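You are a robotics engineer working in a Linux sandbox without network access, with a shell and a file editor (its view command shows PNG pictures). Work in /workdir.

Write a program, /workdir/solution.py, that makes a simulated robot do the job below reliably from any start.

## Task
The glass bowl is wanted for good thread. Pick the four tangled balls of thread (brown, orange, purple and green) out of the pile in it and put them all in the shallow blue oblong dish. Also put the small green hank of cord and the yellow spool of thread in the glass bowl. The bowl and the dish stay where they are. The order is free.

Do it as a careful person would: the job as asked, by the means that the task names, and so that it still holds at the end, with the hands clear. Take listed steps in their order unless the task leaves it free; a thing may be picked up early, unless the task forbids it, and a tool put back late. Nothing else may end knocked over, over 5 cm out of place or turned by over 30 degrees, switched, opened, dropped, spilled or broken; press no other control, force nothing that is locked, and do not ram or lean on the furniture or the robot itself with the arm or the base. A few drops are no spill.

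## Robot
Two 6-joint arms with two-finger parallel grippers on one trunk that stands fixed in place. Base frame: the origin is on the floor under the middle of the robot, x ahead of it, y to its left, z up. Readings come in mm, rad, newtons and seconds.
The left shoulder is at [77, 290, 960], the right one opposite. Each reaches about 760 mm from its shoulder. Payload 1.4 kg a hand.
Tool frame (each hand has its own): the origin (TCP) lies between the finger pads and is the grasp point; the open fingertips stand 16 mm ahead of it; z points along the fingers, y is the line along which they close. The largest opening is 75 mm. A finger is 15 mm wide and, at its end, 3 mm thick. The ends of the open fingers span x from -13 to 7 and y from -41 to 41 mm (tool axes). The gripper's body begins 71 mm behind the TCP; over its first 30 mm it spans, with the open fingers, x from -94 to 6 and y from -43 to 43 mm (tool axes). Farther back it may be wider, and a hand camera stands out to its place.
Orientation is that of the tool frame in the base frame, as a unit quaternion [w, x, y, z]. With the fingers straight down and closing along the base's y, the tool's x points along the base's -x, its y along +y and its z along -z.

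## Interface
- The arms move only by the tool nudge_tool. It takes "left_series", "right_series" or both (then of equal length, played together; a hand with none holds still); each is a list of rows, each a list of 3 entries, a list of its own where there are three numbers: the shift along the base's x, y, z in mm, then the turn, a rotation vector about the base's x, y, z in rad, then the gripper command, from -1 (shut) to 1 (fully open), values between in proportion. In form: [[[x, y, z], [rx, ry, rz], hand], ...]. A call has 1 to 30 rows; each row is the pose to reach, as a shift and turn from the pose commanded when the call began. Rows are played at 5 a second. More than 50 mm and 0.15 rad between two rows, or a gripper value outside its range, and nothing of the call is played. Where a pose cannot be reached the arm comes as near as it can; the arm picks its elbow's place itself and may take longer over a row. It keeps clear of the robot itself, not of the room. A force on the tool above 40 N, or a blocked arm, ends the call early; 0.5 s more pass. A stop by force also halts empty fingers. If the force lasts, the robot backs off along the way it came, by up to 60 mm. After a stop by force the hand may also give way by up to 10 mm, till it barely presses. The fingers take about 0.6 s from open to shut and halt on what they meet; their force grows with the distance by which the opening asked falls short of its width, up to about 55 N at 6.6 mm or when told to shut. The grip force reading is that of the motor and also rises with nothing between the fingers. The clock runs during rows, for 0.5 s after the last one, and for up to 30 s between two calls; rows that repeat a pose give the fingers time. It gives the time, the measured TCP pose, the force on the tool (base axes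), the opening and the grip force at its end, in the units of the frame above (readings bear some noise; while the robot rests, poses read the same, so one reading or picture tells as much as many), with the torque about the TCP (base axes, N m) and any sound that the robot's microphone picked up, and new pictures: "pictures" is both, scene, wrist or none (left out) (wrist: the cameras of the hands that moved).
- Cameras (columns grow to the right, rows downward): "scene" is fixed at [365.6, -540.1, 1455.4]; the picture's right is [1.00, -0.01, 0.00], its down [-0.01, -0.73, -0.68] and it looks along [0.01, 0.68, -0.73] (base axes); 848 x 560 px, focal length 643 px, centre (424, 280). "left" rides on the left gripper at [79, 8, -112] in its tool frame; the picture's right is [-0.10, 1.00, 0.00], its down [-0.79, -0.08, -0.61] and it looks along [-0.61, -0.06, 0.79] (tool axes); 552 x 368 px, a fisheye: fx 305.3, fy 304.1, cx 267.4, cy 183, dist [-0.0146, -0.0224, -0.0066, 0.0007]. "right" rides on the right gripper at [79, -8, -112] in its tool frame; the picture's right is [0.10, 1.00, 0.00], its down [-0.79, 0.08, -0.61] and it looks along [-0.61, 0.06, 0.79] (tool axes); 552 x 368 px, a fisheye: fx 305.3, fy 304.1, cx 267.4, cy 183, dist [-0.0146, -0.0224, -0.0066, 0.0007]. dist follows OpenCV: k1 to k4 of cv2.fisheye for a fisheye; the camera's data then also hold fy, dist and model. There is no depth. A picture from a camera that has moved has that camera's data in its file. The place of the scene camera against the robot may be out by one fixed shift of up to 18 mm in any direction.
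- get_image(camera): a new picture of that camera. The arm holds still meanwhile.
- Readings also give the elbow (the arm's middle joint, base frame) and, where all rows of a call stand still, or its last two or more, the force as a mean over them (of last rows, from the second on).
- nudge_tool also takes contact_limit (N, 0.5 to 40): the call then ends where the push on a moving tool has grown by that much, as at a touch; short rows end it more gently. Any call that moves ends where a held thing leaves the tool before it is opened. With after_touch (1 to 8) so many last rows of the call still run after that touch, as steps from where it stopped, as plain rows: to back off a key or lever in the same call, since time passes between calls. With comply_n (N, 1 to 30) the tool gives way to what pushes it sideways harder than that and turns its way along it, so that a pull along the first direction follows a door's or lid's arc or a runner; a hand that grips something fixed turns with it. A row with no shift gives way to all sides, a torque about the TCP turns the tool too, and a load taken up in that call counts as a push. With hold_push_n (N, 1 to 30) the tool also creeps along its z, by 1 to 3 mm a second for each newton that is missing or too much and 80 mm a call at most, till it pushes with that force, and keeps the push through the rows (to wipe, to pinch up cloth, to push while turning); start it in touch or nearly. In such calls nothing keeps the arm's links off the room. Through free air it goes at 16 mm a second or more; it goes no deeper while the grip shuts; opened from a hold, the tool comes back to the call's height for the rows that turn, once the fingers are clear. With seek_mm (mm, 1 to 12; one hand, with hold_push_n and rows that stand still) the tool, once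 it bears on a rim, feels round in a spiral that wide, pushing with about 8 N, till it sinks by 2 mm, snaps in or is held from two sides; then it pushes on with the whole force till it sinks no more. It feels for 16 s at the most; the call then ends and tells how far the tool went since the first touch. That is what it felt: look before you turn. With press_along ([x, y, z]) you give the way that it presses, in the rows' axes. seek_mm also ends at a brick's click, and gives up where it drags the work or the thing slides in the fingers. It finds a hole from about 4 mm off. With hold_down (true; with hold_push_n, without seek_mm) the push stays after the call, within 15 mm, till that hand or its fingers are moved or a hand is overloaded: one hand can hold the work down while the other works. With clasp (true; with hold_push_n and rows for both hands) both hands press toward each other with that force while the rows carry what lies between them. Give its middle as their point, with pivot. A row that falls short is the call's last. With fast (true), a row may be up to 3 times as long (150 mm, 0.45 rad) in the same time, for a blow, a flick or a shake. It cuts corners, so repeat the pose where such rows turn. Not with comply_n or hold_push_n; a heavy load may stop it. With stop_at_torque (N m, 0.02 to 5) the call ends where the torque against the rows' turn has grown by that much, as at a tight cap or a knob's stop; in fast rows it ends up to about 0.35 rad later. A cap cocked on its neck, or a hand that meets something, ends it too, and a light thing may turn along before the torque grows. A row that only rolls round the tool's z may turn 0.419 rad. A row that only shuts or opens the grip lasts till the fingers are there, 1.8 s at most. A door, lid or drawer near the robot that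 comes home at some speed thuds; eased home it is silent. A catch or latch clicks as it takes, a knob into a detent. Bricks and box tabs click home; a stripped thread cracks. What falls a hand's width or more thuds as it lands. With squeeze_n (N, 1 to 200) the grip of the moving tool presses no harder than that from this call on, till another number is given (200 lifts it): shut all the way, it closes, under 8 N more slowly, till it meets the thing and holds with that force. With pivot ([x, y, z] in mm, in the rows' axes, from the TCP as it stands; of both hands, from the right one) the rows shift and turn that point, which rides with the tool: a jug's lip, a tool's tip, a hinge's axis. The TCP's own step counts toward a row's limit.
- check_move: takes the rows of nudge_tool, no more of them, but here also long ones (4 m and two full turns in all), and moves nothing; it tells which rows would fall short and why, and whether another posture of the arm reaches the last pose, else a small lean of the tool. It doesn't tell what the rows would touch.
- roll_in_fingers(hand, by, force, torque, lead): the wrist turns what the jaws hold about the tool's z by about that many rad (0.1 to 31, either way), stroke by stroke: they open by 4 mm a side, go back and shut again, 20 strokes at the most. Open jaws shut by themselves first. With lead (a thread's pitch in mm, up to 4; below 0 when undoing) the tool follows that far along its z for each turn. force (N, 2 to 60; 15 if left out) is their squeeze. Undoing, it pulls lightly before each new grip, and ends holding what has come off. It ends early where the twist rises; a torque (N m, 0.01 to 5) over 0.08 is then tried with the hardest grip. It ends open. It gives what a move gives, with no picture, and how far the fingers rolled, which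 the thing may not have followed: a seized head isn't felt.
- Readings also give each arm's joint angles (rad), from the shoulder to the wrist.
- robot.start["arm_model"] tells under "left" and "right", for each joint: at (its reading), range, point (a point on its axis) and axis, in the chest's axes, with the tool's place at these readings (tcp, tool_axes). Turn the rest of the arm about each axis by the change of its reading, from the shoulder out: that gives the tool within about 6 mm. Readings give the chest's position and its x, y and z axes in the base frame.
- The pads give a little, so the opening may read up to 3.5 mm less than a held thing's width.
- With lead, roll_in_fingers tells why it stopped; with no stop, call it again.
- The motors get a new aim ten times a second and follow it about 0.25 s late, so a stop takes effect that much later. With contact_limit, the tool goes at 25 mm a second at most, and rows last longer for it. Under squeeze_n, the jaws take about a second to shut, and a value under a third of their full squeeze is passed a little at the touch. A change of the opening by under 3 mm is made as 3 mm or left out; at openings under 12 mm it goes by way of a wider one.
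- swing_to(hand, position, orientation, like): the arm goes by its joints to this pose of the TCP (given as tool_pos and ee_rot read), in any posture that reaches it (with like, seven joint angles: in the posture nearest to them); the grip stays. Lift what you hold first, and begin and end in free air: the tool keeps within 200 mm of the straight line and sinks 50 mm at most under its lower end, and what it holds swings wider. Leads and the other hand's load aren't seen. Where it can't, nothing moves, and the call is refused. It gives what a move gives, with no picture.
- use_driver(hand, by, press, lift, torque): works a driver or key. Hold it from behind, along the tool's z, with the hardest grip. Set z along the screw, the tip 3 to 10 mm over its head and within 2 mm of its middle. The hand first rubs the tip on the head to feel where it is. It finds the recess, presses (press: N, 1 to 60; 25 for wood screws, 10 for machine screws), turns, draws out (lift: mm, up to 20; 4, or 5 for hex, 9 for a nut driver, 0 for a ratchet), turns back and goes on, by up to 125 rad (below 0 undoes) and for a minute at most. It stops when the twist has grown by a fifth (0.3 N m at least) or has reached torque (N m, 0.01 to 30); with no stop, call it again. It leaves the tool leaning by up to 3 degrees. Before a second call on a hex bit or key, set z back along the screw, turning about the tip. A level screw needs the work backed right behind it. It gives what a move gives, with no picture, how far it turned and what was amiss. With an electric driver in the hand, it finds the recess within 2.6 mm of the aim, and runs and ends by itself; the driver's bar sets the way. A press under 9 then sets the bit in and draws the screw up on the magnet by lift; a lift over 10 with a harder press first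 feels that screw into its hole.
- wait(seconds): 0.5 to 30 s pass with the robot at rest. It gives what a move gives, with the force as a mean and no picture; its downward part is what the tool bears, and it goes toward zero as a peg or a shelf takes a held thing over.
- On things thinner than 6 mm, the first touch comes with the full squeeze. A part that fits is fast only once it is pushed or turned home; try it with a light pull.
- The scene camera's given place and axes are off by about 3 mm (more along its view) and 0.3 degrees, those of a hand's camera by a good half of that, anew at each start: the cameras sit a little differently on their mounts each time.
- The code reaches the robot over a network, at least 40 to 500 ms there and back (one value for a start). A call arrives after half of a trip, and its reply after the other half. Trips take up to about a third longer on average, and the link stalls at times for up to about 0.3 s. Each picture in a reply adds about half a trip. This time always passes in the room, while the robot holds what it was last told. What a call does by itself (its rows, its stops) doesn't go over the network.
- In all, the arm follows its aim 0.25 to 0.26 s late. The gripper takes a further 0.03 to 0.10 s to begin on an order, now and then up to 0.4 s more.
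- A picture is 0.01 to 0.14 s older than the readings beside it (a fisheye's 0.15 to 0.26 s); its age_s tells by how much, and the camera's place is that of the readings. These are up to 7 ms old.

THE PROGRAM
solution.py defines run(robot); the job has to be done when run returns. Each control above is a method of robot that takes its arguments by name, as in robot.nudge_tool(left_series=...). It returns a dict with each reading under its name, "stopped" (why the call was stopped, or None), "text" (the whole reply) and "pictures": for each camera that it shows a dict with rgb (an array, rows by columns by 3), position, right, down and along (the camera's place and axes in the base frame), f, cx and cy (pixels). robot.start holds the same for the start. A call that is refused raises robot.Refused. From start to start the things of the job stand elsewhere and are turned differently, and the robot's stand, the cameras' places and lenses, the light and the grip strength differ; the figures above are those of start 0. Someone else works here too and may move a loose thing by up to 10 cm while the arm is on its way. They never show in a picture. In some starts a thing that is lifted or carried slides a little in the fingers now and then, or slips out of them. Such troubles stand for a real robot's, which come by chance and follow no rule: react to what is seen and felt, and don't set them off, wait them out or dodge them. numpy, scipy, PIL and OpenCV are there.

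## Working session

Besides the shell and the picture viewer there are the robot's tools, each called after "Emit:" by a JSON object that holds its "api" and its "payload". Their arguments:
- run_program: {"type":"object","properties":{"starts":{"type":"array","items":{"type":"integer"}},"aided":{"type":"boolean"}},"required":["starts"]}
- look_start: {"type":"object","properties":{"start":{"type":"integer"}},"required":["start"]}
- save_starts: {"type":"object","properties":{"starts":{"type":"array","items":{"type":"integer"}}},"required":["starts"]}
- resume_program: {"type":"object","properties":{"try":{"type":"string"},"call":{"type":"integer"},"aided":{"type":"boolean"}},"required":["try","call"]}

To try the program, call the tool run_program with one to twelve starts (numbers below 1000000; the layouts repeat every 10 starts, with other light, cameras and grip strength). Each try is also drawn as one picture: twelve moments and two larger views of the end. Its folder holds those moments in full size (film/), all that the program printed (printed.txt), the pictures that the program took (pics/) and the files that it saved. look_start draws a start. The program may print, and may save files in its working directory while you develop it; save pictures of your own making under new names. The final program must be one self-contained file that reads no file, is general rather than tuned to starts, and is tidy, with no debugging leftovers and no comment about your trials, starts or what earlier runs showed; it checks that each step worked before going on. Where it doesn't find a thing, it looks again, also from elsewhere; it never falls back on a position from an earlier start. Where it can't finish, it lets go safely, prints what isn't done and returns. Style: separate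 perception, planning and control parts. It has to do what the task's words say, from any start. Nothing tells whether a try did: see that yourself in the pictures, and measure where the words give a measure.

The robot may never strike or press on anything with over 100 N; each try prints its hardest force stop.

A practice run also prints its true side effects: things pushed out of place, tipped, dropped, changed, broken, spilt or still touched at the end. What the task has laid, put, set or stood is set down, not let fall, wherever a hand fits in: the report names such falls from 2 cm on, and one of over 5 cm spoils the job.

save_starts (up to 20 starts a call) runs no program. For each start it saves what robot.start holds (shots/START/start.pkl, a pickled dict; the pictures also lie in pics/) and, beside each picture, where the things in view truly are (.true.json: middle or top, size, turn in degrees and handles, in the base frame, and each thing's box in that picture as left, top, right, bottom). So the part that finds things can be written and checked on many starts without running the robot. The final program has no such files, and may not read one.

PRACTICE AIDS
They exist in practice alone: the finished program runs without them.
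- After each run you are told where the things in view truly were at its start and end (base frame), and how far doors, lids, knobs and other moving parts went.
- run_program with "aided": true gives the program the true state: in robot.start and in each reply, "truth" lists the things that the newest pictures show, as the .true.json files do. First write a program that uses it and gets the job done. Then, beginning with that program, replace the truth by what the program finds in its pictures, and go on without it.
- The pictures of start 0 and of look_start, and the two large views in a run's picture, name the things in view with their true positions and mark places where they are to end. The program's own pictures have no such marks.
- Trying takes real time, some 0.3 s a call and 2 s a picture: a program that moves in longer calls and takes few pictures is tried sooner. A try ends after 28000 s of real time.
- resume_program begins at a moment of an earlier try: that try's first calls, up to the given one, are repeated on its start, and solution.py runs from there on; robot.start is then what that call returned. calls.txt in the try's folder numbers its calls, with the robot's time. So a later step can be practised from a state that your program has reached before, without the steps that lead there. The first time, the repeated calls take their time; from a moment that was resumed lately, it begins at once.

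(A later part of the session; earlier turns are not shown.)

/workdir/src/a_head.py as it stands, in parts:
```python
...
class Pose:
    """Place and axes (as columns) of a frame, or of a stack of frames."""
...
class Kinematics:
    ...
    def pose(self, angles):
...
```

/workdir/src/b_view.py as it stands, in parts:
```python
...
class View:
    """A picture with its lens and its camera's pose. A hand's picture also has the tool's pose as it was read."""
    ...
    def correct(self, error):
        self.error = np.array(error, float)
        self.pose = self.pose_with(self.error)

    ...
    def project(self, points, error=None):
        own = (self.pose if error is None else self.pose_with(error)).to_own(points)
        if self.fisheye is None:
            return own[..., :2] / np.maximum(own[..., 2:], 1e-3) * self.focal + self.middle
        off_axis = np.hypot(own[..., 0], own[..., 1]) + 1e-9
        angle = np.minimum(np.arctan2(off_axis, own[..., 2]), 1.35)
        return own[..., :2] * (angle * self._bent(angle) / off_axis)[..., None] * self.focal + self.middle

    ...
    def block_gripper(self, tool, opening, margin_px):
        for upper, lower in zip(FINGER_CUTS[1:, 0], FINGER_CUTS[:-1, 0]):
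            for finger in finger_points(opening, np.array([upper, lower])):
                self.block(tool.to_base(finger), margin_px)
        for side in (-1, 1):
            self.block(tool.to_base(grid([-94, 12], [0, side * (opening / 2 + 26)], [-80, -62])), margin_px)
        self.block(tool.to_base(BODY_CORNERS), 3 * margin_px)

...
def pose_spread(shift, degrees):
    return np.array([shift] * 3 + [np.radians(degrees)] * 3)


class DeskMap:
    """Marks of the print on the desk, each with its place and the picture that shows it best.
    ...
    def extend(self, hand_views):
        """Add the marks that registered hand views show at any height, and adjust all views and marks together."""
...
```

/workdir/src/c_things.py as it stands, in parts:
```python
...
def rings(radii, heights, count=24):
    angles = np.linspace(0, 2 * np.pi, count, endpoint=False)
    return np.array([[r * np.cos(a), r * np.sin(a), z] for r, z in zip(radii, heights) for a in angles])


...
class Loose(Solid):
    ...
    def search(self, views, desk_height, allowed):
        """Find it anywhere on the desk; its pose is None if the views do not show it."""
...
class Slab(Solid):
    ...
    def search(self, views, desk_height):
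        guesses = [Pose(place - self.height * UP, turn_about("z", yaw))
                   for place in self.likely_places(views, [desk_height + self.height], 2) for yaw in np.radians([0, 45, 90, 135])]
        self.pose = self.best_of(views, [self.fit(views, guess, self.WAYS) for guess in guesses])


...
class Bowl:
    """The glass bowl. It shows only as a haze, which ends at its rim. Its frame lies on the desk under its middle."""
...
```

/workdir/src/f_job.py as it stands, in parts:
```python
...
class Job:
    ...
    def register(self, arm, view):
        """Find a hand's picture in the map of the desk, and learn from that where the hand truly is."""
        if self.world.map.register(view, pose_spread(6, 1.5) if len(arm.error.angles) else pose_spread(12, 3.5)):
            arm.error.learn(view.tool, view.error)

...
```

```bash
cd /workdir; head -130 runs/006_start2/trace.txt | cut -c1-200; ls runs/006_start2/pics | wc -l
```

```text
  32.5 #16 survey: desk 743.9 marks 185 views 7 cpu 7.1 off [-2.6  0.2  1.9]
  32.5 #16     bowl (array([517.4,  50.2, 743.9]), '', '', 'err[  0.   0. -26.]')
  32.5 #16     dish (array([ 468.7, -142.9,  743.9]), '', '0.85', 'err[ 1.3 -4.1 -8. ]')
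  32.5 #16     laptop (array([728.5, -74.1, 743.9]), '', '0.84', 'err[ 6.1  0.7 -8. ]')
  32.5 #16     brown ball (array([516.3,  55.7, 804.1]), '', '0.51', 'err[-2.   1.6  4.2]')
  32.5 #16     orange ball (array([516.1,  25.6, 772.5]), '', '0.71', 'err[-1.2 -0.6  3.6]')
  32.5 #16     purple ball (array([542.6,  63.2, 769.2]), '', '0.43', 'err[4.3 1.  0.3]')
  32.5 #16     green ball (array([495.8,  62.5, 772.5]), '', '0.66', 'err[-0.5  0.3  3.6]')
  32.5 #16     hank (array([523.3, 169.4, 752. ]), array([-0.9,  0.4,  0.3]), '0.51', 'err[ 1.9 -1.7 -2.9]')
  32.5 #16     spool (array([443.6, 174.1, 770.2]), array([0., 0., 1.]), '0.63', 'err[ 1.3  1.  -1.7]')
  46.8 #18   register True [0.2 0.8 2.4] [1.  0.7 0.1]
  46.8 #18   follow brown ball True [-0.1 -1.9  0. ] 0.65/0.96 err[-2.1 -0.4  4.2]
  46.8 #18   follow orange ball True [-5.7 -1.   0. ] 0.99/0.99 err[-6.9 -1.6  3.6]
  46.8 #18   follow green ball True [-1.9 -2.   0. ] 0.86/0.92 err[-2.5 -1.6  3.6]
  46.8 #18 GRIP brown ball right cost 3.2 op 65 at [513.6  52.3 803. ] tilt 38 slope 0 roll -5 lee 67 in tool [-3. -0.  1.]
  50.1 #19   move right z84 miss [-1.2 -0.5  3.1] turn 0.4 F [-0.7  0.3  1.7] op 65.0
  50.1 #20   register True [-0.6  1.7  0.9] [0.3 0.2 0.2]
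  50.1 #20   follow brown ball True [-0.4  0.7  0. ] 0.66/0.97 err[-2.6  0.3  4.2]
  52.4 #21   move right z59 miss [-2.3 -2.5 -4.6] turn 0.5 F [-0.6 -0.3  1.9] op 65.0
  58.0 #22   fingers 0.0 -> 19.2 force 15.2 shift [ 2.2  0.2 -0.7]
  59.7 #23   move right z68 miss [-2.5 -2.1 -8.2] turn 1.1 F [-0.4 -0.2 -2.2] op 19.2
  59.7 #24   register True [ 0.4 -0.7 -1. ] [-0.   0.1  0.1]
  59.7 #24   hold brown ball [-7.2  0.  -2.5] -> None
  61.3 #25   move right z61 miss [-1.9 -0.5  0.5] turn 0.6 F [-2.7 -2.8  0.3] op 19.2
  62.8 #26   fingers 65.0 -> 65.6 force 0.1 shift [0.2 0.2 0.2]
  62.8 #26 SETBACK the fingers did not get the brown ball
  64.8 #27   move right z120 miss [3.5 0.6 3. ] turn 0.4 F [-1.3 -1.8 -2.6] op 65.6
  72.0 #31   register True [0.2 0.3 0.8] [-0.2 -0.1 -0.1]
  75.3 #33   register True [-0.1  0.4  0.7] [ 0.  -0.3  0. ]
  80.4 #35   register True [-0.1 -0.   0.4] [-0.1  0.  -0.1]
  87.0 #38   register True [-0.1 -0.1  0.6] [ 0.1 -0.  -0.2]
  91.0 #40   register True [0.9 0.5 0.5] [-0.   0.1 -0.1]
  96.1 #42   register True [-0.9  0.4  0.5] [0.  0.2 0. ]
  96.1 #42 survey: desk 743.9 marks 185 views 7 cpu 6.8 off [-2.6  0.2  1.9]
  96.1 #42     bowl (array([517.8,  49.8, 743.9]), '', '', 'err[  0.5  -0.3 -26. ]')
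  96.1 #42     dish (array([ 467.5, -142.1,  743.9]), '', '0.83', 'err[ 0.1 -3.2 -8. ]')
  96.1 #42     laptop (array([725.9, -75.6, 743.9]), '', '0.83', 'err[ 3.5 -0.7 -8. ]')
  96.1 #42     brown ball (array([517.1,  46.6, 796.6]), '', '0.56', 'err[0.7 1.5 1.7]')
  96.1 #42     orange ball (array([510.6,  18.6, 773. ]), '', '0.68', 'err[-1.8  0.4  3.1]')
  96.1 #42     purple ball (array([541.1,  64.5, 770.8]), '', '0.69', 'err[2.8 0.4 1.9]')
  96.1 #42     green ball (array([491.3,  54.7, 774.7]), '', '0.69', 'err[-0.1 -0.5  5.8]')
  96.1 #42     hank (array([522.5, 169.7, 753.2]), array([-0.9,  0.4,  0.3]), '0.36', 'err[ 1.2 -1.5 -1.7]')
  96.1 #42     spool (array([443.7, 174.2, 770.5]), array([0., 0., 1.]), '0.64', 'err[ 1.3  1.  -1.4]')
 111.1 #45   register True [-0.7 -0.8  0.8] [ 0.3  0.1 -0.2]
 111.1 #45   follow brown ball True [0.9 1.7 0. ] 0.76/0.91 err[1.6 3.2 1.7]
 111.1 #45   follow purple ball True [-0.2  0.2  0. ] 0.95/0.81 err[2.6 0.6 1.9]
 111.1 #45   follow green ball True [-1.7  1.2  0. ] 0.89/0.86 err[-1.8  0.8  5.8]
 111.1 #45 GRIP brown ball left cost 9.6 op 55 at [513.7  51.8 801.9] tilt 23 slope 0 roll -12 lee 53 in tool [-3. -0.  7.]
 114.0 #46   move left z83 miss [ 1.  -1.1  2.2] turn 0.4 F [-1.  -0.2  1.3] op 55.0
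 114.0 #47   register True [ 0.3 -0.1  0.4] [-0.   0.1 -0.3]
 114.0 #47   follow brown ball True [0.  0.9 0. ] 0.82/0.90 err[1.6 4.1 1.7]
 115.6 #48   move left z81 miss [ 0.5 -0.1 -0.4] turn 0.1 F [-0.4  0.2  0.5] op 55.0
 117.5 #49   move left z58 miss [-0.3 -0.4 -0.4] turn 0.3 F [-0.9  0.7  2.6] op 55.0
 122.7 #50   fingers 0.0 -> 21.1 force 14.0 shift [-1.7  0.3 -4.2]
 124.5 #51   move left z67 miss [ 1.1 -0.6 -2.2] turn 0.1 F [ 0.3 -0.4 -2.7] op 20.8
 124.5 #52   register True [-1.  -1.  -0.5] [ 0.1  0.1 -0.1]
 124.5 #52   hold brown ball [-6.1  0.   3.3] -> None
 126.0 #53   move left z60 miss [ 1.4 -2.1  6. ] turn 0.3 F [ 3.9 -2.1 -0.2] op 20.8
 128.2 #54   fingers 55.0 -> 54.7 force 0.1 shift [-0.7 -0.6 -0.4]
 128.2 #54 SETBACK the fingers did not get the brown ball
 130.2 #55   move left z120 miss [-0.6  0.8 -4. ] turn 0.3 F [ 0.4  0.2 -1.8] op 54.7
 133.7 #56   move left z256 miss [ 3.8 -0.6 11.5] turn 1.3 F [ 2.3 -0.7  1.2] op 74.6
 136.6 #59   register True [-0.3 -0.5 -0.8] [-0.1 -0.3  0.1]
 139.9 #61   register True [0.9 0.1 0.5] [-0.1  0.4 -0. ]
 145.0 #63   register True [-0.1 -0.8  0.2] [0.3 0.1 0. ]
 151.8 #66   register True [1.3 0.8 0.5] [-0.2 -0.  -0. ]
 155.6 #68   register True [ 0.7 -0.6 -0.5] [-0.1 -0.   0.1]
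 160.7 #70   register True [-0.5  1.   0.6] [-0.3  0.1  0. ]
 160.7 #70 survey: desk 743.9 marks 185 views 7 cpu 6.9 off [-2.6  0.2  1.9]
 160.7 #70     bowl (array([517. ,  50.5, 743.9]), '', '', 'err[ -0.3   0.4 -26. ]')
 160.7 #70     dish (array([ 469.4, -143.1,  743.9]), '', '0.83', 'err[ 2.  -4.3 -8. ]')
 160.7 #70     laptop (array([729.6, -74. , 743.9]), '', '0.81', 'err[ 7.3  0.8 -8. ]')
 160.7 #70     brown ball (array([520.7,  46.4, 787.8]), '', '0.62', 'err[-0.6 -0.8  2.8]')
 160.7 #70     orange ball (array([510.9,  17.3, 774.7]), '', '0.79', 'err[-1.5  0.2  4.7]')
 160.7 #70     purple ball (array([545.4,  68.3, 772.3]), '', '0.70', 'err[3.  0.1 3.4]')
 160.7 #70     green ball (array([489.3,  55.3, 773.7]), '', '0.79', 'err[-0.1  0.2  3.8]')
 160.7 #70     hank (array([523.6, 169.4, 752.5]), array([-0.9,  0.4,  0.3]), '0.56', 'err[ 2.2 -1.8 -2.4]')
 160.7 #70     spool (array([443.6, 174.1, 770.5]), array([0., 0., 1.]), '0.61', 'err[ 1.2  1.  -1.4]')
 177.1 #72   register True [ 1.3 -0.5 -0.1] [ 0.2 -0.3  0.1]
 177.1 #72   follow green ball True [-0.  -0.3  0. ] 0.90/0.92 err[-0.1 -0.1  3.8]
 177.1 #72   follow brown ball True [-1.4  7.7  0. ] 0.82/0.77 err[-2.   7.   2.8]
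 177.1 #72   follow orange ball True [-4.2 -1.   0. ] 0.82/0.85 err[-5.7 -0.9  4.7]
 177.1 #72 GRIP green ball right cost 18.5 op 47 at [482.9  59.7 781.2] tilt 31 slope 6 roll -59 lee 38 in tool [-3. -3. 10.]
 180.5 #73   move right z62 miss [-0.3  1.3  2.4] turn 0.3 F [-0.6 -1.4  1.4] op 47.4
 180.5 #74   register True [-0.4 -0.4  0.9] [ 0.2 -0.2  0.2]
 180.5 #74   follow green ball True [4.5 0.7 0. ] 0.75/0.80 err[4.4 0.6 3.8]
 182.1 #75   move right z60 miss [ 0.7 -0.7 -1.6] turn 0.1 F [-5.6 -5.8  0.4] op 47.4
 184.0 #76   move right z37 miss [-1.   1.5  1.8] turn 0.3 F [ 0.4 -0.9  1.8] op 47.4
 188.8 #77   fingers 0.0 -> 19.5 force 14.8 shift [ 0.2 -1.  -3.5]
 190.5 #78   move right z50 miss [-2.  -0.7 -5.5] turn 0.7 F [ 3.   3.1 -2.9] op 19.5
 190.5 #79   register True [ 1.7 -2.5 -1.5] [-0.1 -0.  -0.2]
 190.5 #79   hold green ball [-4.6  0.   9. ] -> (array([-9.9,  0. ,  7. ]), 'turn', array([0., 0., 0.]), '0.34/0.35')
 190.5 #79 release green ball right cost 2.2 op 34 at [ 481.4 -176.9  772.2] tilt 0 slope 0 roll -40 lee 59
 192.9 #80   move right z96 miss [-0.3  0.1  0.5] turn 0.4 F [ 0.4 -0.7 -2.8] op 19.5
 196.9 #81   move right z96 miss [ 1.5  1.3 10.3] turn 1.0 F [-7.6 -1.  -0.5] op 19.5
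 196.9 #82   register True [-0.3  1.1  0.9] [-0.2 -0.1  0.2]
 196.9 #83   hold green ball [-9.9  0.   7. ] -> (array([-1.6, -0.1, 11.7]), 'turn', array([-0.,  0.,  0.]), '0.68/0.52')
 196.9 #83   follow dish True [-1.5  2.7  0. ] err[ 0.5 -1.7 -8. ]
 196.9 #83 release green ball right cost 1.9 op 34 at [ 447.1 -179.2  776.9] tilt 0 slope 0 roll -31 lee 88
 200.2 #84   move right z49 miss [2.5 0.5 2.6] turn 0.5 F [-0.9  0.8  1.4] op 18.9
 201.6 #85   move right z47 miss [-1.6  0.1 -2.7] turn 0.4 F [-0.4 -0.7  2. ] op 18.9
 203.2 #86   move right z33 miss [-3.7 -1.3  2.2] turn 0.4 F [-4.2 -2.2  3.4] op 18.9
 205.6 #87   fingers 33.5 -> 33.9 force 0.0 shift [-0.2 -0.4  0.8]
 207.5 #88   move right z90 miss [-2.1  0.1 -8.6] turn 0.6 F [ 0.1 -0.2 -2. ] op 33.9
 209.1 #90   register True [ 0.4 -2.5 -1. ] [-0.  -0.2 -0.3]
 209.1 #90   follow green ball True [-7.9  0.8  0. ] 0.96/0.96 err[-0.5 -0.5  1.6]
 216.3 #92   register True [-0.2 -0.2 -0.3] [ 0.1 -0.  -0.2]
 216.3 #92   follow brown ball False [0. 0. 0.] -0.84/0.32 err[-24.  -13.   18.8]
 216.3 #92 SETBACK the brown ball is not where it was
 223.5 #96   register True [ 0.3 -0.9 -0.6] [ 0.1 -0.  -0. ]
 227.0 #98   register True [-0.4  0.3 -1.1] [ 0.  -0.1 -0.1]
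 232.3 #100   register True [-0.5 -0.3 -1.3] [ 0.  0. -0.]
 238.8 #103   register True [-0.8  0.5  0.4] [ 0.1  0.1 -0. ]
 242.3 #105   register True [-0.2  0.  -0.2] [ 0.  -0.   0.1]
 247.5 #106   move right z143 miss [ -1.3   1.1 -10.1] turn 1.0 F [ 5.7  2.3 -0.3] op 74.9
 247.5 #107   register True [-0.4 -0.3 -0.4] [ 0.1 -0.2  0. ]
 247.5 #107 survey: desk 743.9 marks 185 views 7 cpu 6.9 off [-2.6  0.2  1.9]
 247.5 #107     bowl (array([517. ,  50.1, 743.9]), '', '', 'err[ -0.4  -0.  -26. ]')
 247.5 #107     dish (array([ 468.9, -141.9,  743.9]), '', '0.84', 'err[ 1.5 -3.1 -8. ]')
 247.5 #107     laptop (array([727.2, -74.5, 743.9]), '', '0.85', 'err[ 4.8  0.3 -8. ]')
 247.5 #107     brown ball (array([483.8,  53.8, 773.6]), '', '0.54', 'err[2.4 2.6 3.7]')
 247.5 #107     orange ball (array([512.3,  18.4, 772.4]), '', '0.84', 'err[-0.1  0.2  3.5]')
 247.5 #107     purple ball (array([544.8,  68.2, 770.9]), '', '0.82', 'err[1.4 1.1 2. ]')
 247.5 #107     green ball (array([ 437.3, -180.4,  766.9]), '', '0.84', 'err[-0.  -0.6  1. ]')
 247.5 #107     hank (array([522.6, 169. , 754.2]), array([-0.9,  0.4,  0.2]), '0.56', 'err[ 1.2 -2.2 -0.7]')
 247.5 #107     spool (array([443.5, 174.1, 770.4]), array([0., 0., 1.]), '0.63', 'err[ 1.2  0.9 -1.5]')
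 262.7 #109   register True [-0.1  0.2 -0.3] [-0.  -0.1 -0.1]
 262.7 #109   follow purple ball True [ 0.6 -1.9  0. ] 0.99/0.98 err[ 2.  -0.8  2. ]
 262.7 #109   follow brown ball True [-1.5 -2.1  0. ] 0.40/0.96 err[0.9 0.6 3.7]
 262.7 #109   follow orange ball True [-3.4 -1.1  0. ] 0.94/0.94 err[-3.4 -0.9  3.5]
440
```

```bash
cd /workdir; ls runs/006_start2/pics | head -30; head -30 runs/006_start2/calls.txt | cut -c1-150; ls -la --time-style=full-iso runs/006_start2 | head; grep -n "hold\|fingers 0" runs/006_start2/trace.txt | cut -c1-190
```

```text
000_left.json
000_left.png
000_right.json
000_right.png
000_scene.json
000_scene.png
004_scene.json
004_scene.png
006_left.json
006_left.png
009_left.json
009_left.png
012_left.json
012_left.png
016_right.json
016_right.png
018_right.json
018_right.png
021_right.json
021_right.png
024_right.json
024_right.png
026_right.json
026_right.png
032_right.json
032_right.png
038_scene.json
038_scene.png
040_left.json
040_left.png
1 2.4 s nudge_tool
2 5.1 s nudge_tool
3 5.2 s get_image
4 8.4 s nudge_tool
5 8.4 s get_image
6 11.8 s nudge_tool
7 11.8 s get_image
8 16.8 s nudge_tool
9 16.9 s get_image
10 20.3 s nudge_tool
11 23.6 s nudge_tool
12 23.6 s get_image
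13 27.4 s nudge_tool
14 27.5 s get_image
15 32.5 s nudge_tool
16 32.5 s get_image
17 46.8 s nudge_tool
18 46.9 s get_image
19 50.1 s nudge_tool
20 50.1 s get_image
21 52.4 s nudge_tool
22 58.0 s nudge_tool
23 59.7 s nudge_tool
24 59.8 s get_image
25 61.3 s nudge_tool
26 62.8 s nudge_tool
27 64.8 s nudge_tool
28 68.7 s nudge_tool
29 68.8 s get_image
30 72.0 s nudge_tool
total 1760
drwxr-xr-x  4 agent agent    4096 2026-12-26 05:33:58.878334281 +0000 .
drwxr-xr-x 16 agent agent    4096 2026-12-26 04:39:37.634215085 +0000 ..
-rw-r--r--  1 agent agent   13029 1970-01-01 00:00:00.000000000 +0000 calls.txt
drwxr-xr-x  2 agent agent    4096 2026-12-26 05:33:58.830334279 +0000 film
-rw-r--r--  1 agent agent 1601174 1970-01-01 00:00:00.000000000 +0000 film.png
drwxr-xr-x  2 agent agent   20480 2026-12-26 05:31:48.346555479 +0000 pics
-rw-r--r--  1 agent agent     827 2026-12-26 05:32:18.282330604 +0000 printed.txt
-rw-r--r--  1 agent agent   83324 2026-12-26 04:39:37.638483884 +0000 solution.py
-rw-r--r--  1 agent agent   57051 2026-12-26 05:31:56.050329792 +0000 trace.txt
20:  58.0 #22   fingers 0.0 -> 19.2 force 15.2 shift [ 2.2  0.2 -0.7]
23:  59.7 #24   hold brown ball [-7.2  0.  -2.5] -> None
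54: 122.7 #50   fingers 0.0 -> 21.1 force 14.0 shift [-1.7  0.3 -4.2]
57: 124.5 #52   hold brown ball [-6.1  0.   3.3] -> None
89: 188.8 #77   fingers 0.0 -> 19.5 force 14.8 shift [ 0.2 -1.  -3.5]
92: 190.5 #79   hold green ball [-4.6  0.   9. ] -> (array([-9.9,  0. ,  7. ]), 'turn', array([0., 0., 0.]), '0.34/0.35')
97: 196.9 #83   hold green ball [-9.9  0.   7. ] -> (array([-1.6, -0.1, 11.7]), 'turn', array([-0.,  0.,  0.]), '0.68/0.52')
137: 274.9 #114   fingers 0.0 -> 19.5 force 15.0 shift [-0.2  0.1 -1.1]
140: 276.7 #116   hold purple ball [-5.3  0.   6.3] -> None
171: 339.6 #141   fingers 0.0 -> 21.1 force 14.3 shift [ 0.2  0.  -2.3]
174: 341.1 #143   hold orange ball [-3.9  0.   4.6] -> None
205: 404.3 #168   fingers 0.0 -> 20.2 force 15.1 shift [2.8 1.4 1.9]
208: 405.9 #170   hold purple ball [-5.2  0.   8.9] -> None
239: 469.7 #194   fingers 0.0 -> 19.5 force 15.5 shift [-1.  -0.5 -4.6]
242: 471.5 #196   hold brown ball [-5.   0.   7.3] -> None
273: 536.9 #221   fingers 0.0 -> 20.8 force 15.2 shift [-0.5 -1.  -3.7]
276: 538.5 #223   hold purple ball [-5.3  0.   8. ] -> None
307: 601.4 #248   fingers 0.0 -> 20.8 force 10.9 shift [ 0.8  0.3 -1.9]
310: 603.0 #250   hold purple ball [-6.7  0.   8.1] -> None
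342: 669.3 #276   fingers 0.0 -> 21.1 force 14.0 shift [-0.6  0.9 -2.8]
345: 670.8 #278   hold orange ball [-5.3  0.   8.3] -> None
378: 740.5 #305   fingers 0.0 -> 22.1 force 15.0 shift [ 1.5 -2.  -2. ]
381: 742.0 #307   hold brown ball [-4.3  0.   5.2] -> None
414: 808.3 #334   fingers 0.0 -> 20.8 force 14.9 shift [ 0.3  0.5 -3. ]
417: 809.8 #336   hold orange ball [-4.8  0.   7. ] -> None
448: 867.4 #360   fingers 0.0 -> 21.4 force 14.1 shift [-0.1 -0.1 -2.1]
451: 869.0 #362   hold orange ball [-4.9  0.   2.9] -> (array([-3.1, -0. ,  4.6]), 'turn', array([-0., -0., -0.]), '0.19/0.43')
456: 874.9 #366   hold orange ball [-3.1 -0.   4.6] -> (array([-2.8,  0.1,  4.8]), 'turn', array([-0., -0.,  0.]), '0.74/0.41')
494: 942.4 #395   fingers 0.0 -> 21.8 force 11.1 shift [ 0.8 -0.4 -2.2]
497: 943.9 #397   hold purple ball [-2.6  0.   5.1] -> (array([-1.2,  0. ,  6.2]), 'turn', array([-0.,  0.,  0.]), '0.52/0.23')
502: 951.1 #401   hold purple ball [-1.2  0.   6.2] -> (array([ 0. , -0. ,  6.6]), 'turn', array([-0., -0., -0.]), '0.88/0.54')
537:1019.9 #430   fingers 0.0 -> 19.8 force 15.2 shift [ 1.3  1.6 -0.3]
540:1021.6 #432   hold brown ball [-3.9  0.   4.2] -> None
570:1085.8 #457   fingers 0.0 -> 20.5 force 14.4 shift [-0.5  0.2 -1.9]
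573:1087.6 #459   hold brown ball [-4.3  0.   7.9] -> None
603:1152.6 #485   fingers 0.0 -> 23.7 force 15.1 shift [ 2.5 -1.  -0.3]
606:1154.2 #487   hold hank [-2.1  0.   9.1] -> (array([-2.5,  0. , 10.5]), 'turn', array([0. , 4.6, 0. ]), '0.50/0.65')
610:1161.5 #491   hold hank [-2.5  0.  10.5] -> (array([-3.6, -0. , 10.8]), 'turn', array([-0. ,  1.9, -0. ]), '0.64/0.52')
626:1186.3 #503   fingers 0.0 -> 26.2 force 17.3 shift [ 2.5  0.1 -0.2]
629:1187.8 #505   hold spool [-5.   0.   9.7] -> (array([-6.4,  0.2,  9.5]), 'turn', array([ 0., -4., -0.]), '0.75/0.47')
633:1193.3 #509   hold spool [-6.4  0.2  9.5] -> (array([-6.2,  0.4, 10.2]), 'turn', array([0. , 0.6, 0. ]), '0.68/0.47')
```

```bash
cd /workdir; cat > dev/pics.py <<'E'
import sys,glob,cv2,numpy as np,re
# usage: pics.py run call call ...   (call numbers of get_image calls)
run=sys.argv[1]; calls=[l.split() for l in open(run+'/calls.txt')]
imgs=[int(c[0]) for c in calls if c[3]=='get_image']
files=sorted(f for f in glob.glob(run+'/pics/*.png') if not f.split('/')[-1].startswith('000'))
files.sort(key=lambda f:int(re.findall(r'(\d+)_\w+\.png',f)[0]))
ims=[]
for n in map(int,sys.argv[2:]):
    k=max(i for i,c in enumerate(imgs) if c<=n); im=cv2.resize(cv2.imread(files[k]),(552,368)); cv2.putText(im,str(imgs[k]),(5,20),0,.6,(0,255,255),2); ims.append(im)
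while len(ims)%3: ims.append(ims[0]*0)
cv2.imwrite('/workdir/dev/w.png',np.vstack([np.hstack(ims[i:i+3]) for i in range(0,len(ims),3)]))
E
python dev/pics.py runs/006_start2 18 20 24 79 82 90 487 490 505
```

```text
(no output)
```

View /workdir/dev/w.png

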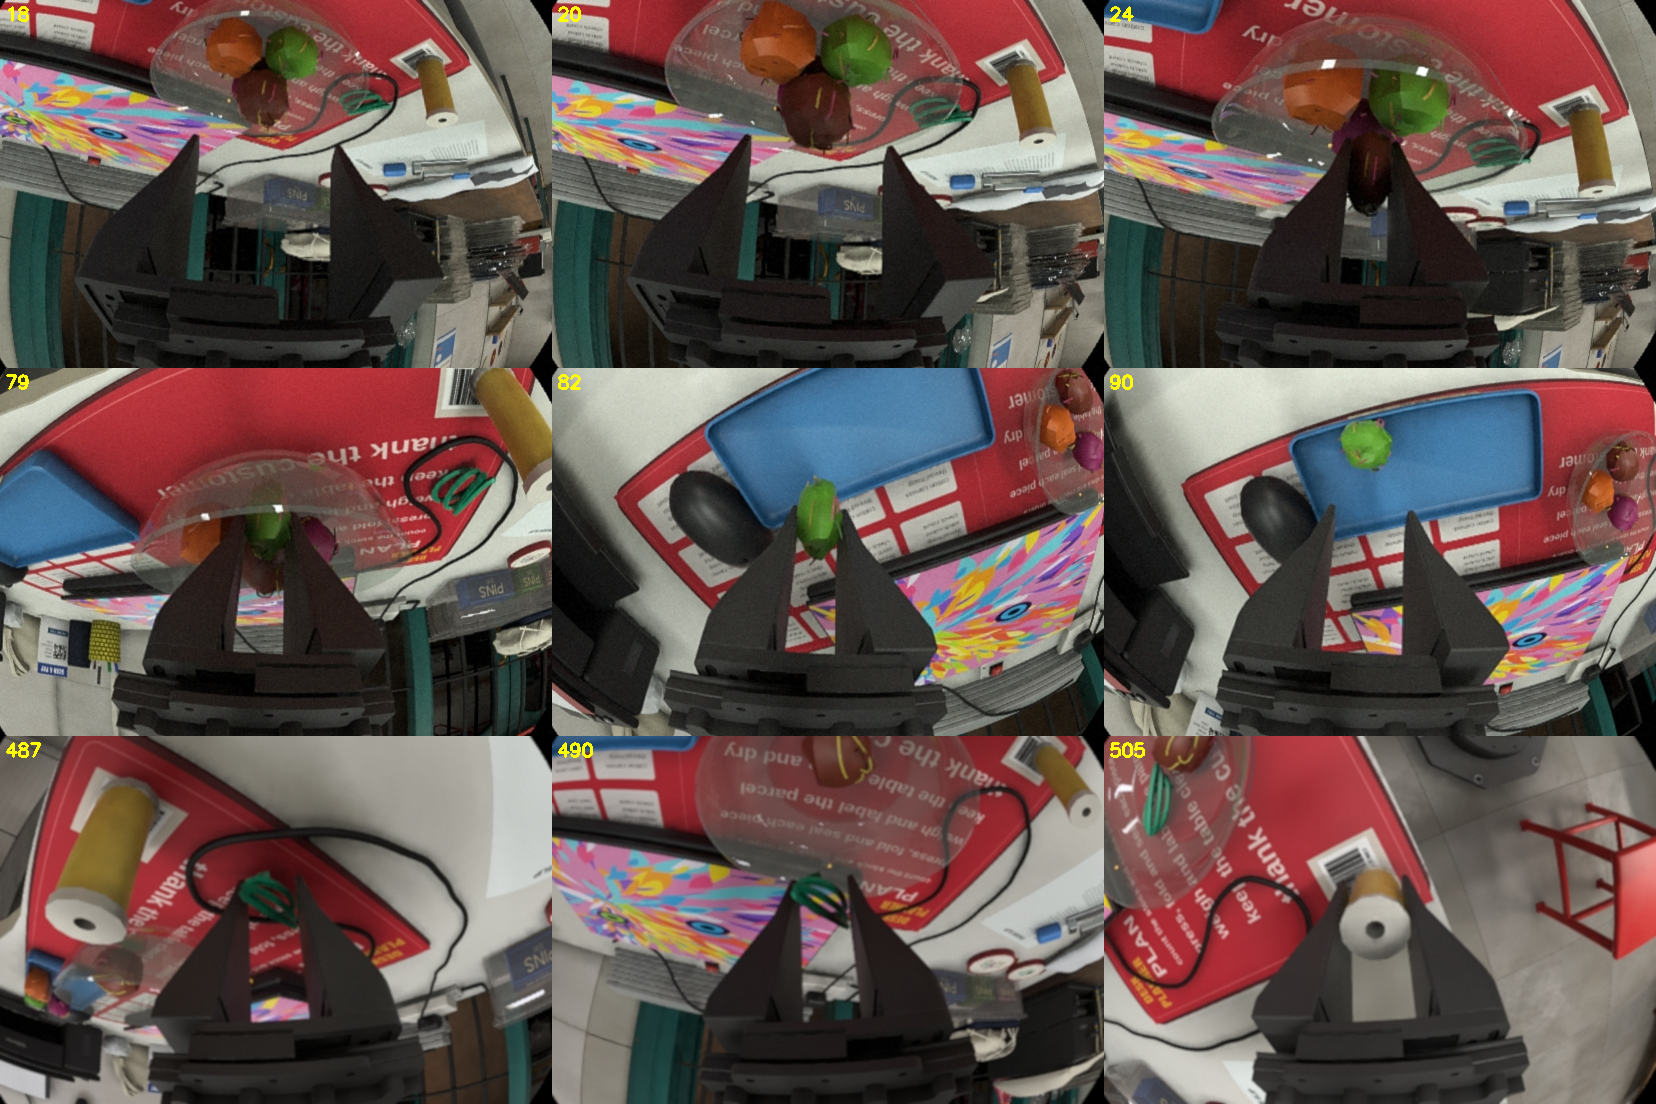

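```bash
cd /workdir; cat >> dev/lib.py <<'E'
import json,re
def run_views(run):
    """{call number: View} of a run's pictures (tool pose rebuilt from the camera's)"""
    calls=[l.split() for l in open(run+'/calls.txt')]; imgs=[int(c[0]) for c in calls if c[3]=='get_image']
    files=sorted((f for f in glob.glob(run+'/pics/*.png') if not f.split('/')[-1].startswith('000')),key=lambda f:int(re.findall(r'(\d+)_\w+\.png',f)[0]))
    def load(f,opening=75):
        j=json.load(open(f[:-3]+'json')); j['rgb']=cv2.imread(f)[...,::-1]; side=f.split('_')[-1][:-4]
        if side=='scene': v=View(j)
        else:
            s=1 if side=='left' else -1
            A=Rotation.from_matrix(np.transpose([[-.1*s,1,0],[-.79,-.08*s,-.61],[-.61,-.06*s,.79]])).as_matrix()
            g=View(j).given; R=g.axes@A.T; P=Pose(g.place-R@[79,8*s,-112],R); v=View(j,P); v.block_gripper(P,opening,4)
        v.side=side; return v
    return {c:(lambda opening=75,f=f:load(f,opening)) for c,f in zip(imgs,files)}
def run_map(L):
    V=[L[c]() for c in sorted(L)[:7]]; M=DeskMap(V[0],740.); placed=[]
    for _ in range(2):
        placed+=[v for v in V[1:] if v not in placed and M.register(v,pose_spread(12,3.5))]; M.extend(placed)
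    return M,V
def run_look(L,M,V,c,opening=75,like=None):
    v=L[c](opening); v.correct(like.error if like else np.mean([u.error for u in V if u.side==v.side],0)); v.ok=M.register(v,pose_spread(6,1.5)); return v
E
cat > dev/t19.py <<'E'
exec(open('/workdir/dev/lib.py').read())
L=run_views('runs/006_start2'); M,V=run_map(L); b=Bowl(); b.search(V,M.height); print(b.pose.place)
ims=[]
for c,o in((20,65),(24,19),(74,47),(79,19)):
    v=run_look(L,M,V,c,o); print(v.ok); k=3
    im=cv2.resize(v.rgb,None,fx=k,fy=k,interpolation=cv2.INTER_CUBIC); im=np.uint8(np.clip(im*1.5,0,255))
    for r,z,col in((75,52,(0,255,255)),(68,32,(0,255,0)),(57,15,(255,255,0)),(42,0,(0,0,255))):
        for p in v.project(b.pose.place+rings([r],[z],72)): cv2.circle(im,tuple(map(int,(p+.5)*k)),2,col,-1)
    c0=int(v.project(b.pose.place)[0]*k); ims.append(im[:700,max(c0-600,0):max(c0-600,0)+1200])
cv2.imwrite('dev/w.png',cv2.resize(np.vstack([np.hstack(ims[:2]),np.hstack(ims[2:])]),None,fx=.7,fy=.7,interpolation=cv2.INTER_AREA)[...,::-1])
E
python dev/t19.py; grep -B1 "fingers" runs/006_start2/trace.txt | grep -A1 "move" | grep -v "^--" | paste - - | grep -v "fingers [456]" | sed 's/turn.*fingers//; s/force.*shift//' | cut -c1-130
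```

```text
[517.5  50.2 744. ]
True
True
True
True
  52.4 #21   move right z59 miss [-2.3 -2.5 -4.6]  0.0 -> 19.2  [ 2.2  0.2 -0.7]
 117.5 #49   move left z58 miss [-0.3 -0.4 -0.4]  0.0 -> 21.1  [-1.7  0.3 -4.2]
 184.0 #76   move right z37 miss [-1.   1.5  1.8]  0.0 -> 19.5  [ 0.2 -1.  -3.5]
 203.2 #86   move right z33 miss [-3.7 -1.3  2.2]  33.5 -> 33.9  [-0.2 -0.4  0.8]
 269.9 #113   move right z30 miss [-0.8 -0.5 -0.9]  0.0 -> 19.5  [-0.2  0.1 -1.1]
 335.8 #140   move right z34 miss [ 0.1  0.3 -0.3]  0.0 -> 21.1  [ 0.2  0.  -2.3]
 400.8 #167   move right z33 miss [-3.8 -1.8 -4.2]  0.0 -> 20.2  [2.8 1.4 1.9]
 465.4 #193   move right z39 miss [0.6 1.7 1.4]  0.0 -> 19.5  [-1.  -0.5 -4.6]
 532.0 #220   move right z33 miss [ 0.  -2.1  0.2]  0.0 -> 20.8  [-0.5 -1.  -3.7]
 598.4 #247   move right z32 miss [-2.8 -0.4 -2.3]  0.0 -> 20.8  [ 0.8  0.3 -1.9]
 665.1 #275   move left z37 miss [0.1 0.2 0.2]  0.0 -> 21.1  [-0.6  0.9 -2.8]
 735.9 #304   move left z31 miss [-3.7 -0.4  0.8]  0.0 -> 22.1  [ 1.5 -2.  -2. ]
 804.1 #333   move left z37 miss [-0.3  0.5 -0.5]  0.0 -> 20.8  [ 0.3  0.5 -3. ]
 864.1 #359   move right z35 miss [ 0.1 -0.7 -2.4]  0.0 -> 21.4  [-0.1 -0.1 -2.1]
 881.2 #369   move right z26 miss [ 0.2 -0.4  5.2]  34.8 -> 34.6  [ 3.1  1.8 -6.4]
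 939.4 #394   move right z30 miss [ 0.6 -0.1  0.9]  0.0 -> 21.8  [ 0.8 -0.4 -2.2]
 957.1 #404   move right z28 miss [-0.9  0.1  2.3]  34.2 -> 34.2  [-0.3  0.7  0.8]
1015.5 #429   move right z31 miss [-1.1 -0.4 -2.5]  0.0 -> 19.8  [ 1.3  1.6 -0.3]
1081.3 #456   move right z33 miss [ 0.2 -0.5 -0.6]  0.0 -> 20.5  [-0.5  0.2 -1.9]
1148.6 #484   move left z19 miss [-1.   1.  -0.3]  0.0 -> 23.7  [ 2.5 -1.  -0.3]
1166.8 #493   move left z30 miss [-1.   1.2 -0.8]  37.7 -> 37.8  [-0.2  0.3 -1.4]
1182.1 #502   move left z38 miss [-4.5  1.  -0.9]  0.0 -> 26.2  [ 2.5  0.1 -0.2]
```

View /workdir/dev/w.png

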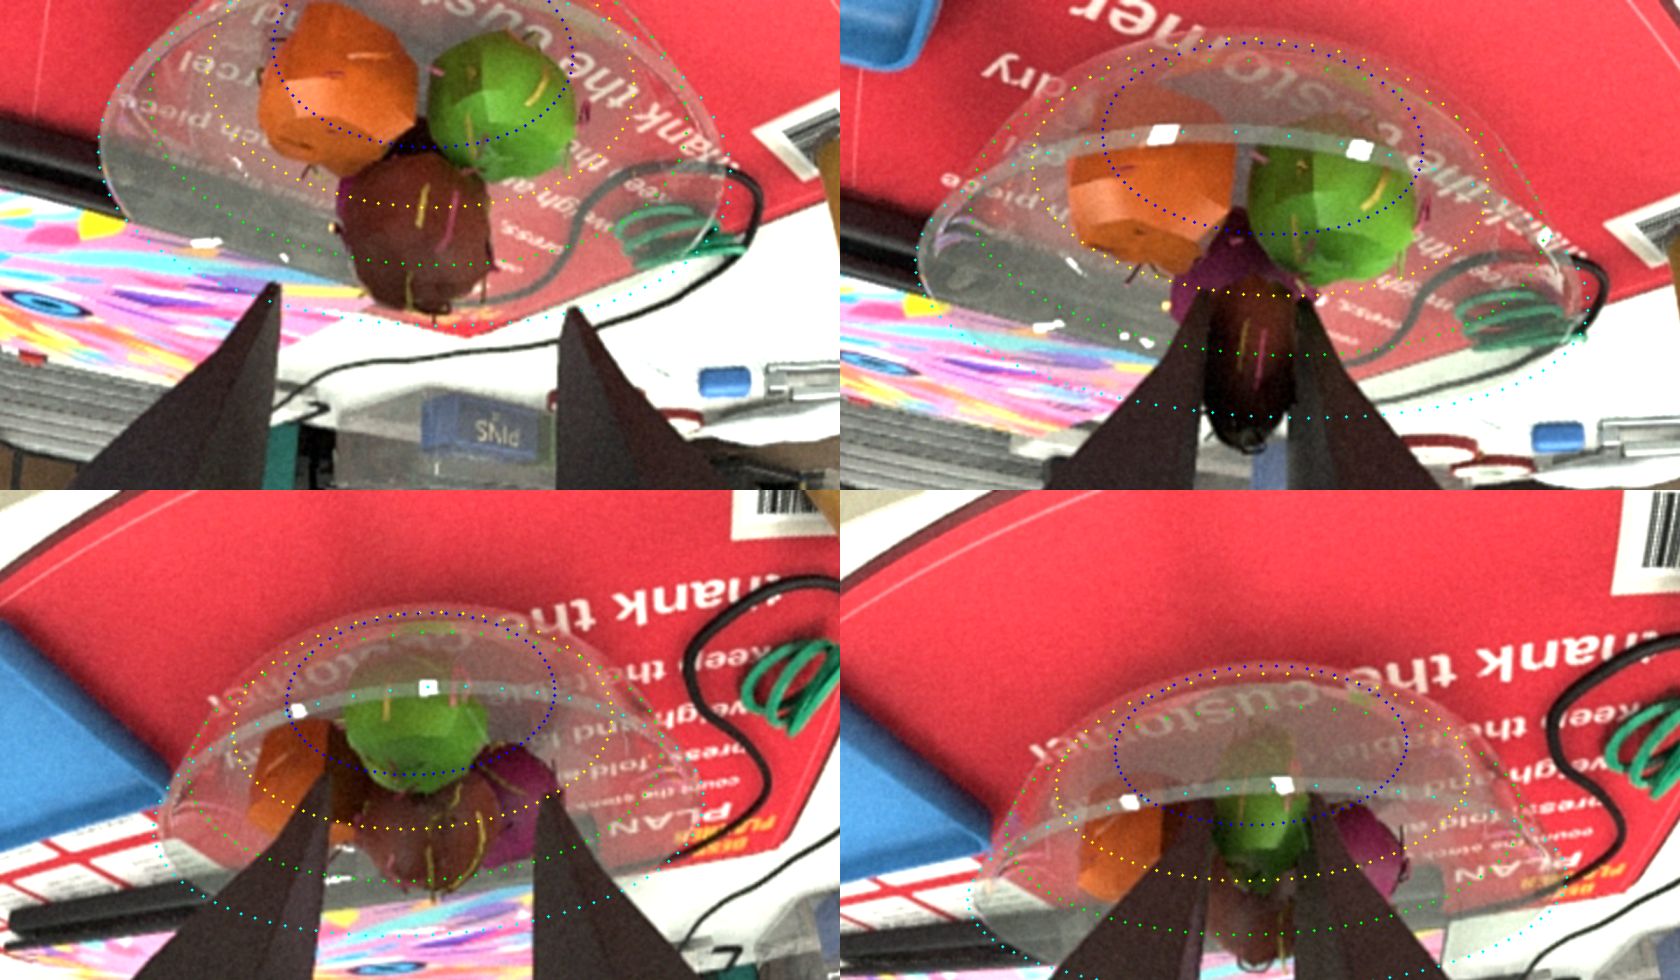

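```bash
cd /workdir; sed -n '452,466p;498,512p;596,645p' runs/006_start2/trace.txt | cut -c1-190; python dev/pics.py runs/006_start2 365 373 408 497 508 516
```

```text
 869.0 #362 release orange ball right cost 3.2 op 35 at [ 445.4 -104.7  770. ] tilt 0 slope 0 roll -13 lee 57
 871.4 #363   move right z91 miss [-1.8 -2.6 -3.2] turn 0.2 F [ 0.9  0.3 -2.3] op 20.8
 874.9 #364   move right z91 miss [ 3.5  3.  13.3] turn 1.2 F [ 6.8  3.8 -0.7] op 20.8
 874.9 #365   register True [-0.7  1.5 -0.7] [0.  0.1 0.3]
 874.9 #366   hold orange ball [-3.1 -0.   4.6] -> (array([-2.8,  0.1,  4.8]), 'turn', array([-0., -0.,  0.]), '0.74/0.41')
 874.9 #366   follow dish True [1.  2.4 0. ] err[ 2.5 -1.7 -8. ]
 874.9 #366 release orange ball right cost 2.5 op 35 at [ 446.8 -102.3  770.2] tilt 0 slope 0 roll -13 lee 55
 878.1 #367   move right z42 miss [ 0.5 -1.6  2.8] turn 0.6 F [-1.4 -0.4  2.5] op 20.8
 879.9 #368   move right z26 miss [-0.6  0.6  5.4] turn 0.4 F [-3.7 -2.2  4.3] op 20.8
 881.2 #369   move right z26 miss [ 0.2 -0.4  5.2] turn 0.3 F [-0.9  1.2  6.2] op 20.8
 882.8 #370   fingers 34.8 -> 34.6 force 0.1 shift [ 3.1  1.8 -6.4]
 884.9 #371   move right z90 miss [-2.4 -0.7 -7.4] turn 1.0 F [ 3.2  0.6 -1. ] op 34.9
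 886.5 #373   register True [ 0.5 -0.8 -0.8] [-0.1 -0.1 -0.1]
 886.5 #373   follow orange ball False [0. 0. 0.] -1.00/0.97 err[12.4 77.7  4.7]
 886.5 #373 SETBACK the orange ball is not where it was set down
 943.9 #397 release purple ball right cost 2.7 op 34 at [ 487.2 -180.3  771.5] tilt 0 slope 0 roll -12 lee 45
 946.5 #398   move right z93 miss [-0.4  0.4  1.2] turn 0.3 F [-0.3  0.4 -2.2] op 20.2
 951.1 #399   move right z93 miss [1.  1.9 8.3] turn 1.0 F [-6.6 -1.3  0. ] op 20.2
 951.1 #400   register True [0.1 1.4 0. ] [-0.1 -0.3  0.1]
 951.1 #401   hold purple ball [-1.2  0.   6.2] -> (array([ 0. , -0. ,  6.6]), 'turn', array([-0., -0., -0.]), '0.88/0.54')
 951.1 #401   follow dish True [-0.   1.5  0. ] err[ 0.9 -1.  -8. ]
 951.1 #401 release purple ball right cost 2.3 op 34 at [ 488.1 -178.8  771.9] tilt 0 slope 0 roll -12 lee 43
 954.0 #402   move right z44 miss [1.8 0.8 3.3] turn 0.6 F [-0.7  0.9  0.9] op 20.2
 955.8 #403   move right z28 miss [-1.2  1.3  2.6] turn 0.5 F [-1.1 -0.8  2.5] op 20.2
 957.1 #404   move right z28 miss [-0.9  0.1  2.3] turn 0.2 F [-3.2  0.   3.4] op 20.2
 959.1 #405   fingers 34.2 -> 34.2 force 1.2 shift [-0.3  0.7  0.8]
 961.1 #406   move right z90 miss [ -0.6  -2.1 -11.3] turn 1.0 F [ 0.1  0.3 -1.6] op 34.2
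 962.6 #408   register True [ 0.1 -0.1 -1.2] [-0.  -0.2 -0. ]
 962.6 #408   follow purple ball False [0. 0. 0.] -0.51/0.98 err[49.9  1.1  1.7]
 962.6 #408 SETBACK the purple ball is not where it was set down
1140.9 #480   follow hank True [-0.4  0.4  0. ] 0.87/0.92 err[ 0.6 -1.  -0.4]
1140.9 #480 GRIP hank left cost 14.5 op 50 at [518.9 176.7 762.6] tilt 23 slope 0 roll -25 lee 96 in tool [-3. -3. 10.]
1145.1 #481   move left z44 miss [0.3 0.1 0.8] turn 0.1 F [-0.5 -0.2  3.2] op 49.9
1145.1 #482   register True [ 0.6 -1.6  1.8] [ 0.   0.1 -0.3]
1145.1 #482   follow hank True [0.3 1.6 0. ] 0.73/0.92 err[ 1.   0.6 -0.4]
1146.7 #483   move left z41 miss [ 0.  -0.2 -0.8] turn 0.3 F [-0.9 -0.2  1.5] op 49.9
1148.6 #484   move left z19 miss [-1.   1.  -0.3] turn 0.1 F [-1.9 -0.7  2.8] op 49.9
1152.6 #485   fingers 0.0 -> 23.7 force 15.1 shift [ 2.5 -1.  -0.3]
1154.2 #486   move left z32 miss [-4.9  1.7 -7.4] turn 1.1 F [ 1.  -0.3 -2.3] op 23.7
1154.2 #487   register True [ 0.2 -0.7 -1.4] [ 0.1 -0.2  0.2]
1154.2 #487   hold hank [-2.1  0.   9.1] -> (array([-2.5,  0. , 10.5]), 'turn', array([0. , 4.6, 0. ]), '0.50/0.65')
1154.2 #487 release hank left cost 5.0 op 38 at [530.8  48.3 776.1] tilt 23 slope -6 roll 47 lee 44
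1156.8 #488   move left z95 miss [-0.1 -0.4 -1.5] turn 0.2 F [ 1.9 -0.1 -1.5] op 23.7
1161.5 #490   register True [ 0.8 -0.1  0.3] [-0.   0.2 -0. ]
1161.5 #491   hold hank [-2.5  0.  10.5] -> (array([-3.6, -0. , 10.8]), 'turn', array([-0. ,  1.9, -0. ]), '0.64/0.52')
1161.5 #491   follow bowl True [3.  0.3 0. ] err[  2.7   0.8 -26. ]
1161.5 #491 release hank left cost 4.3 op 38 at [530.6  54.  774. ] tilt 30 slope 0 roll 47 lee 50
1165.0 #492   move left z46 miss [ 1.8 -1.   3.6] turn 0.4 F [-0.2  0.7  1.7] op 23.7
1166.8 #493   move left z30 miss [-1.   1.2 -0.8] turn 0.2 F [-1.4 -0.4  1.3] op 23.7
1168.3 #494   fingers 37.7 -> 37.8 force 0.0 shift [-0.2  0.3 -1.4]
1170.7 #495   move left z90 miss [-3.6  0.5 -7.7] turn 0.9 F [ 0.3  0.4 -1.2] op 37.8
1172.4 #497   register True [ 0.  -0.1 -1.2] [ 0.1  0.2 -0.2]
1172.4 #497   follow hank True [-10.6  -0.4   0. ] 0.66/0.64 err[-7.4 -1.5  3.7]
1177.0 #499   register True [ 0.8 -1.1  0.4] [ 0.2 -0.1 -0.2]
1177.0 #499   follow spool True [-1.5 -2.5  0. ] 0.67/0.54 err[-0.4 -1.7 -1.7]
1177.0 #499 GRIP spool left cost 1.5 op 55 at [441.1 169.  782. ] tilt 15 slope 0 roll 76 lee 104 in tool [-5.6 -0.  10.7]
1180.0 #500   move left z63 miss [-1.4 -0.5  2.5] turn 0.3 F [-0.8  0.5  1.7] op 54.7
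1180.0 #501   register True [ 1.   2.5 -0.2] [-0.2 -0.2  0.3]
1180.0 #501   follow spool True [1.  0.8 0. ] 0.59/0.62 err[ 0.6 -0.9 -1.7]
1182.1 #502   move left z38 miss [-4.5  1.  -0.9] turn 0.8 F [-5.6  0.9  1.5] op 54.7
1186.3 #503   fingers 0.0 -> 26.2 force 17.3 shift [ 2.5  0.1 -0.2]
1187.8 #504   move left z51 miss [-3.   1.2 -2.1] turn 0.8 F [ 0.  -0.2 -2.2] op 26.2
1187.8 #505   register True [ 0.  -1.  -0.4] [-0.  -0.1 -0.1]
1187.8 #505   hold spool [-5.   0.   9.7] -> (array([-6.4,  0.2,  9.5]), 'turn', array([ 0., -4., -0.]), '0.75/0.47')
1187.8 #505 release spool left cost 18.1 op 40 at [538.5  31.4 791.3] tilt 23 slope 0 roll 110 lee 22
1190.2 #506   move left z109 miss [ 0.8  0.4 -0.2] turn 0.1 F [ 0.7 -1.4 -2. ] op 26.2
1193.3 #508   register True [ 0.8  2.3 -0.6] [0.2 0.  0.1]
1193.3 #509   hold spool [-6.4  0.2  9.5] -> (array([-6.2,  0.4, 10.2]), 'turn', array([0. , 0.6, 0. ]), '0.68/0.47')
1193.3 #509   follow bowl True [-0.5 -1.2  0. ] err[  2.2  -0.4 -26. ]
1193.3 #509 release spool left cost 13.6 op 40 at [538.1  30.7 792.1] tilt 23 slope 0 roll 110 lee 21
1196.0 #510   move left z64 miss [ 1.  -0.4  1.5] turn 0.4 F [ 0.5 -0.2  0.8] op 26.2
1197.8 #511   move left z48 miss [-0.5  0.2 -0. ] turn 0.3 F [0.  1.  1.8] op 26.2
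1199.4 #512   fingers 40.2 -> 40.3 force 0.1 shift [ 0.   0.2 -0.1]
1201.1 #513   move left z90 miss [-2.1 -0.3 -5.4] turn 0.6 F [ 0.6 -0.2 -1.3] op 40.3
1202.7 #515   register True [-2.2 -2.4 -0.4] [-0.1 -0.1 -0.2]
1202.7 #515   follow spool True [-1.  -5.3  0. ] 0.96/0.51 err[ 0.8 -1.7  1.3]
1211.9 #519   register True [-0.7 -0.2 -0.2] [-0.2 -0.1  0.1]
1215.2 #521   register True [ 0.3 -0.   0.8] [ 0.1  0.2 -0. ]
1220.3 #522   move left z147 miss [ -1.2   0.9 -10.5] turn 0.8 F [-1.6  2.2 -0.3] op 74.9
1220.3 #523   register True [ 0.4 -0.1  0.6] [-0.   0.2  0. ]
```

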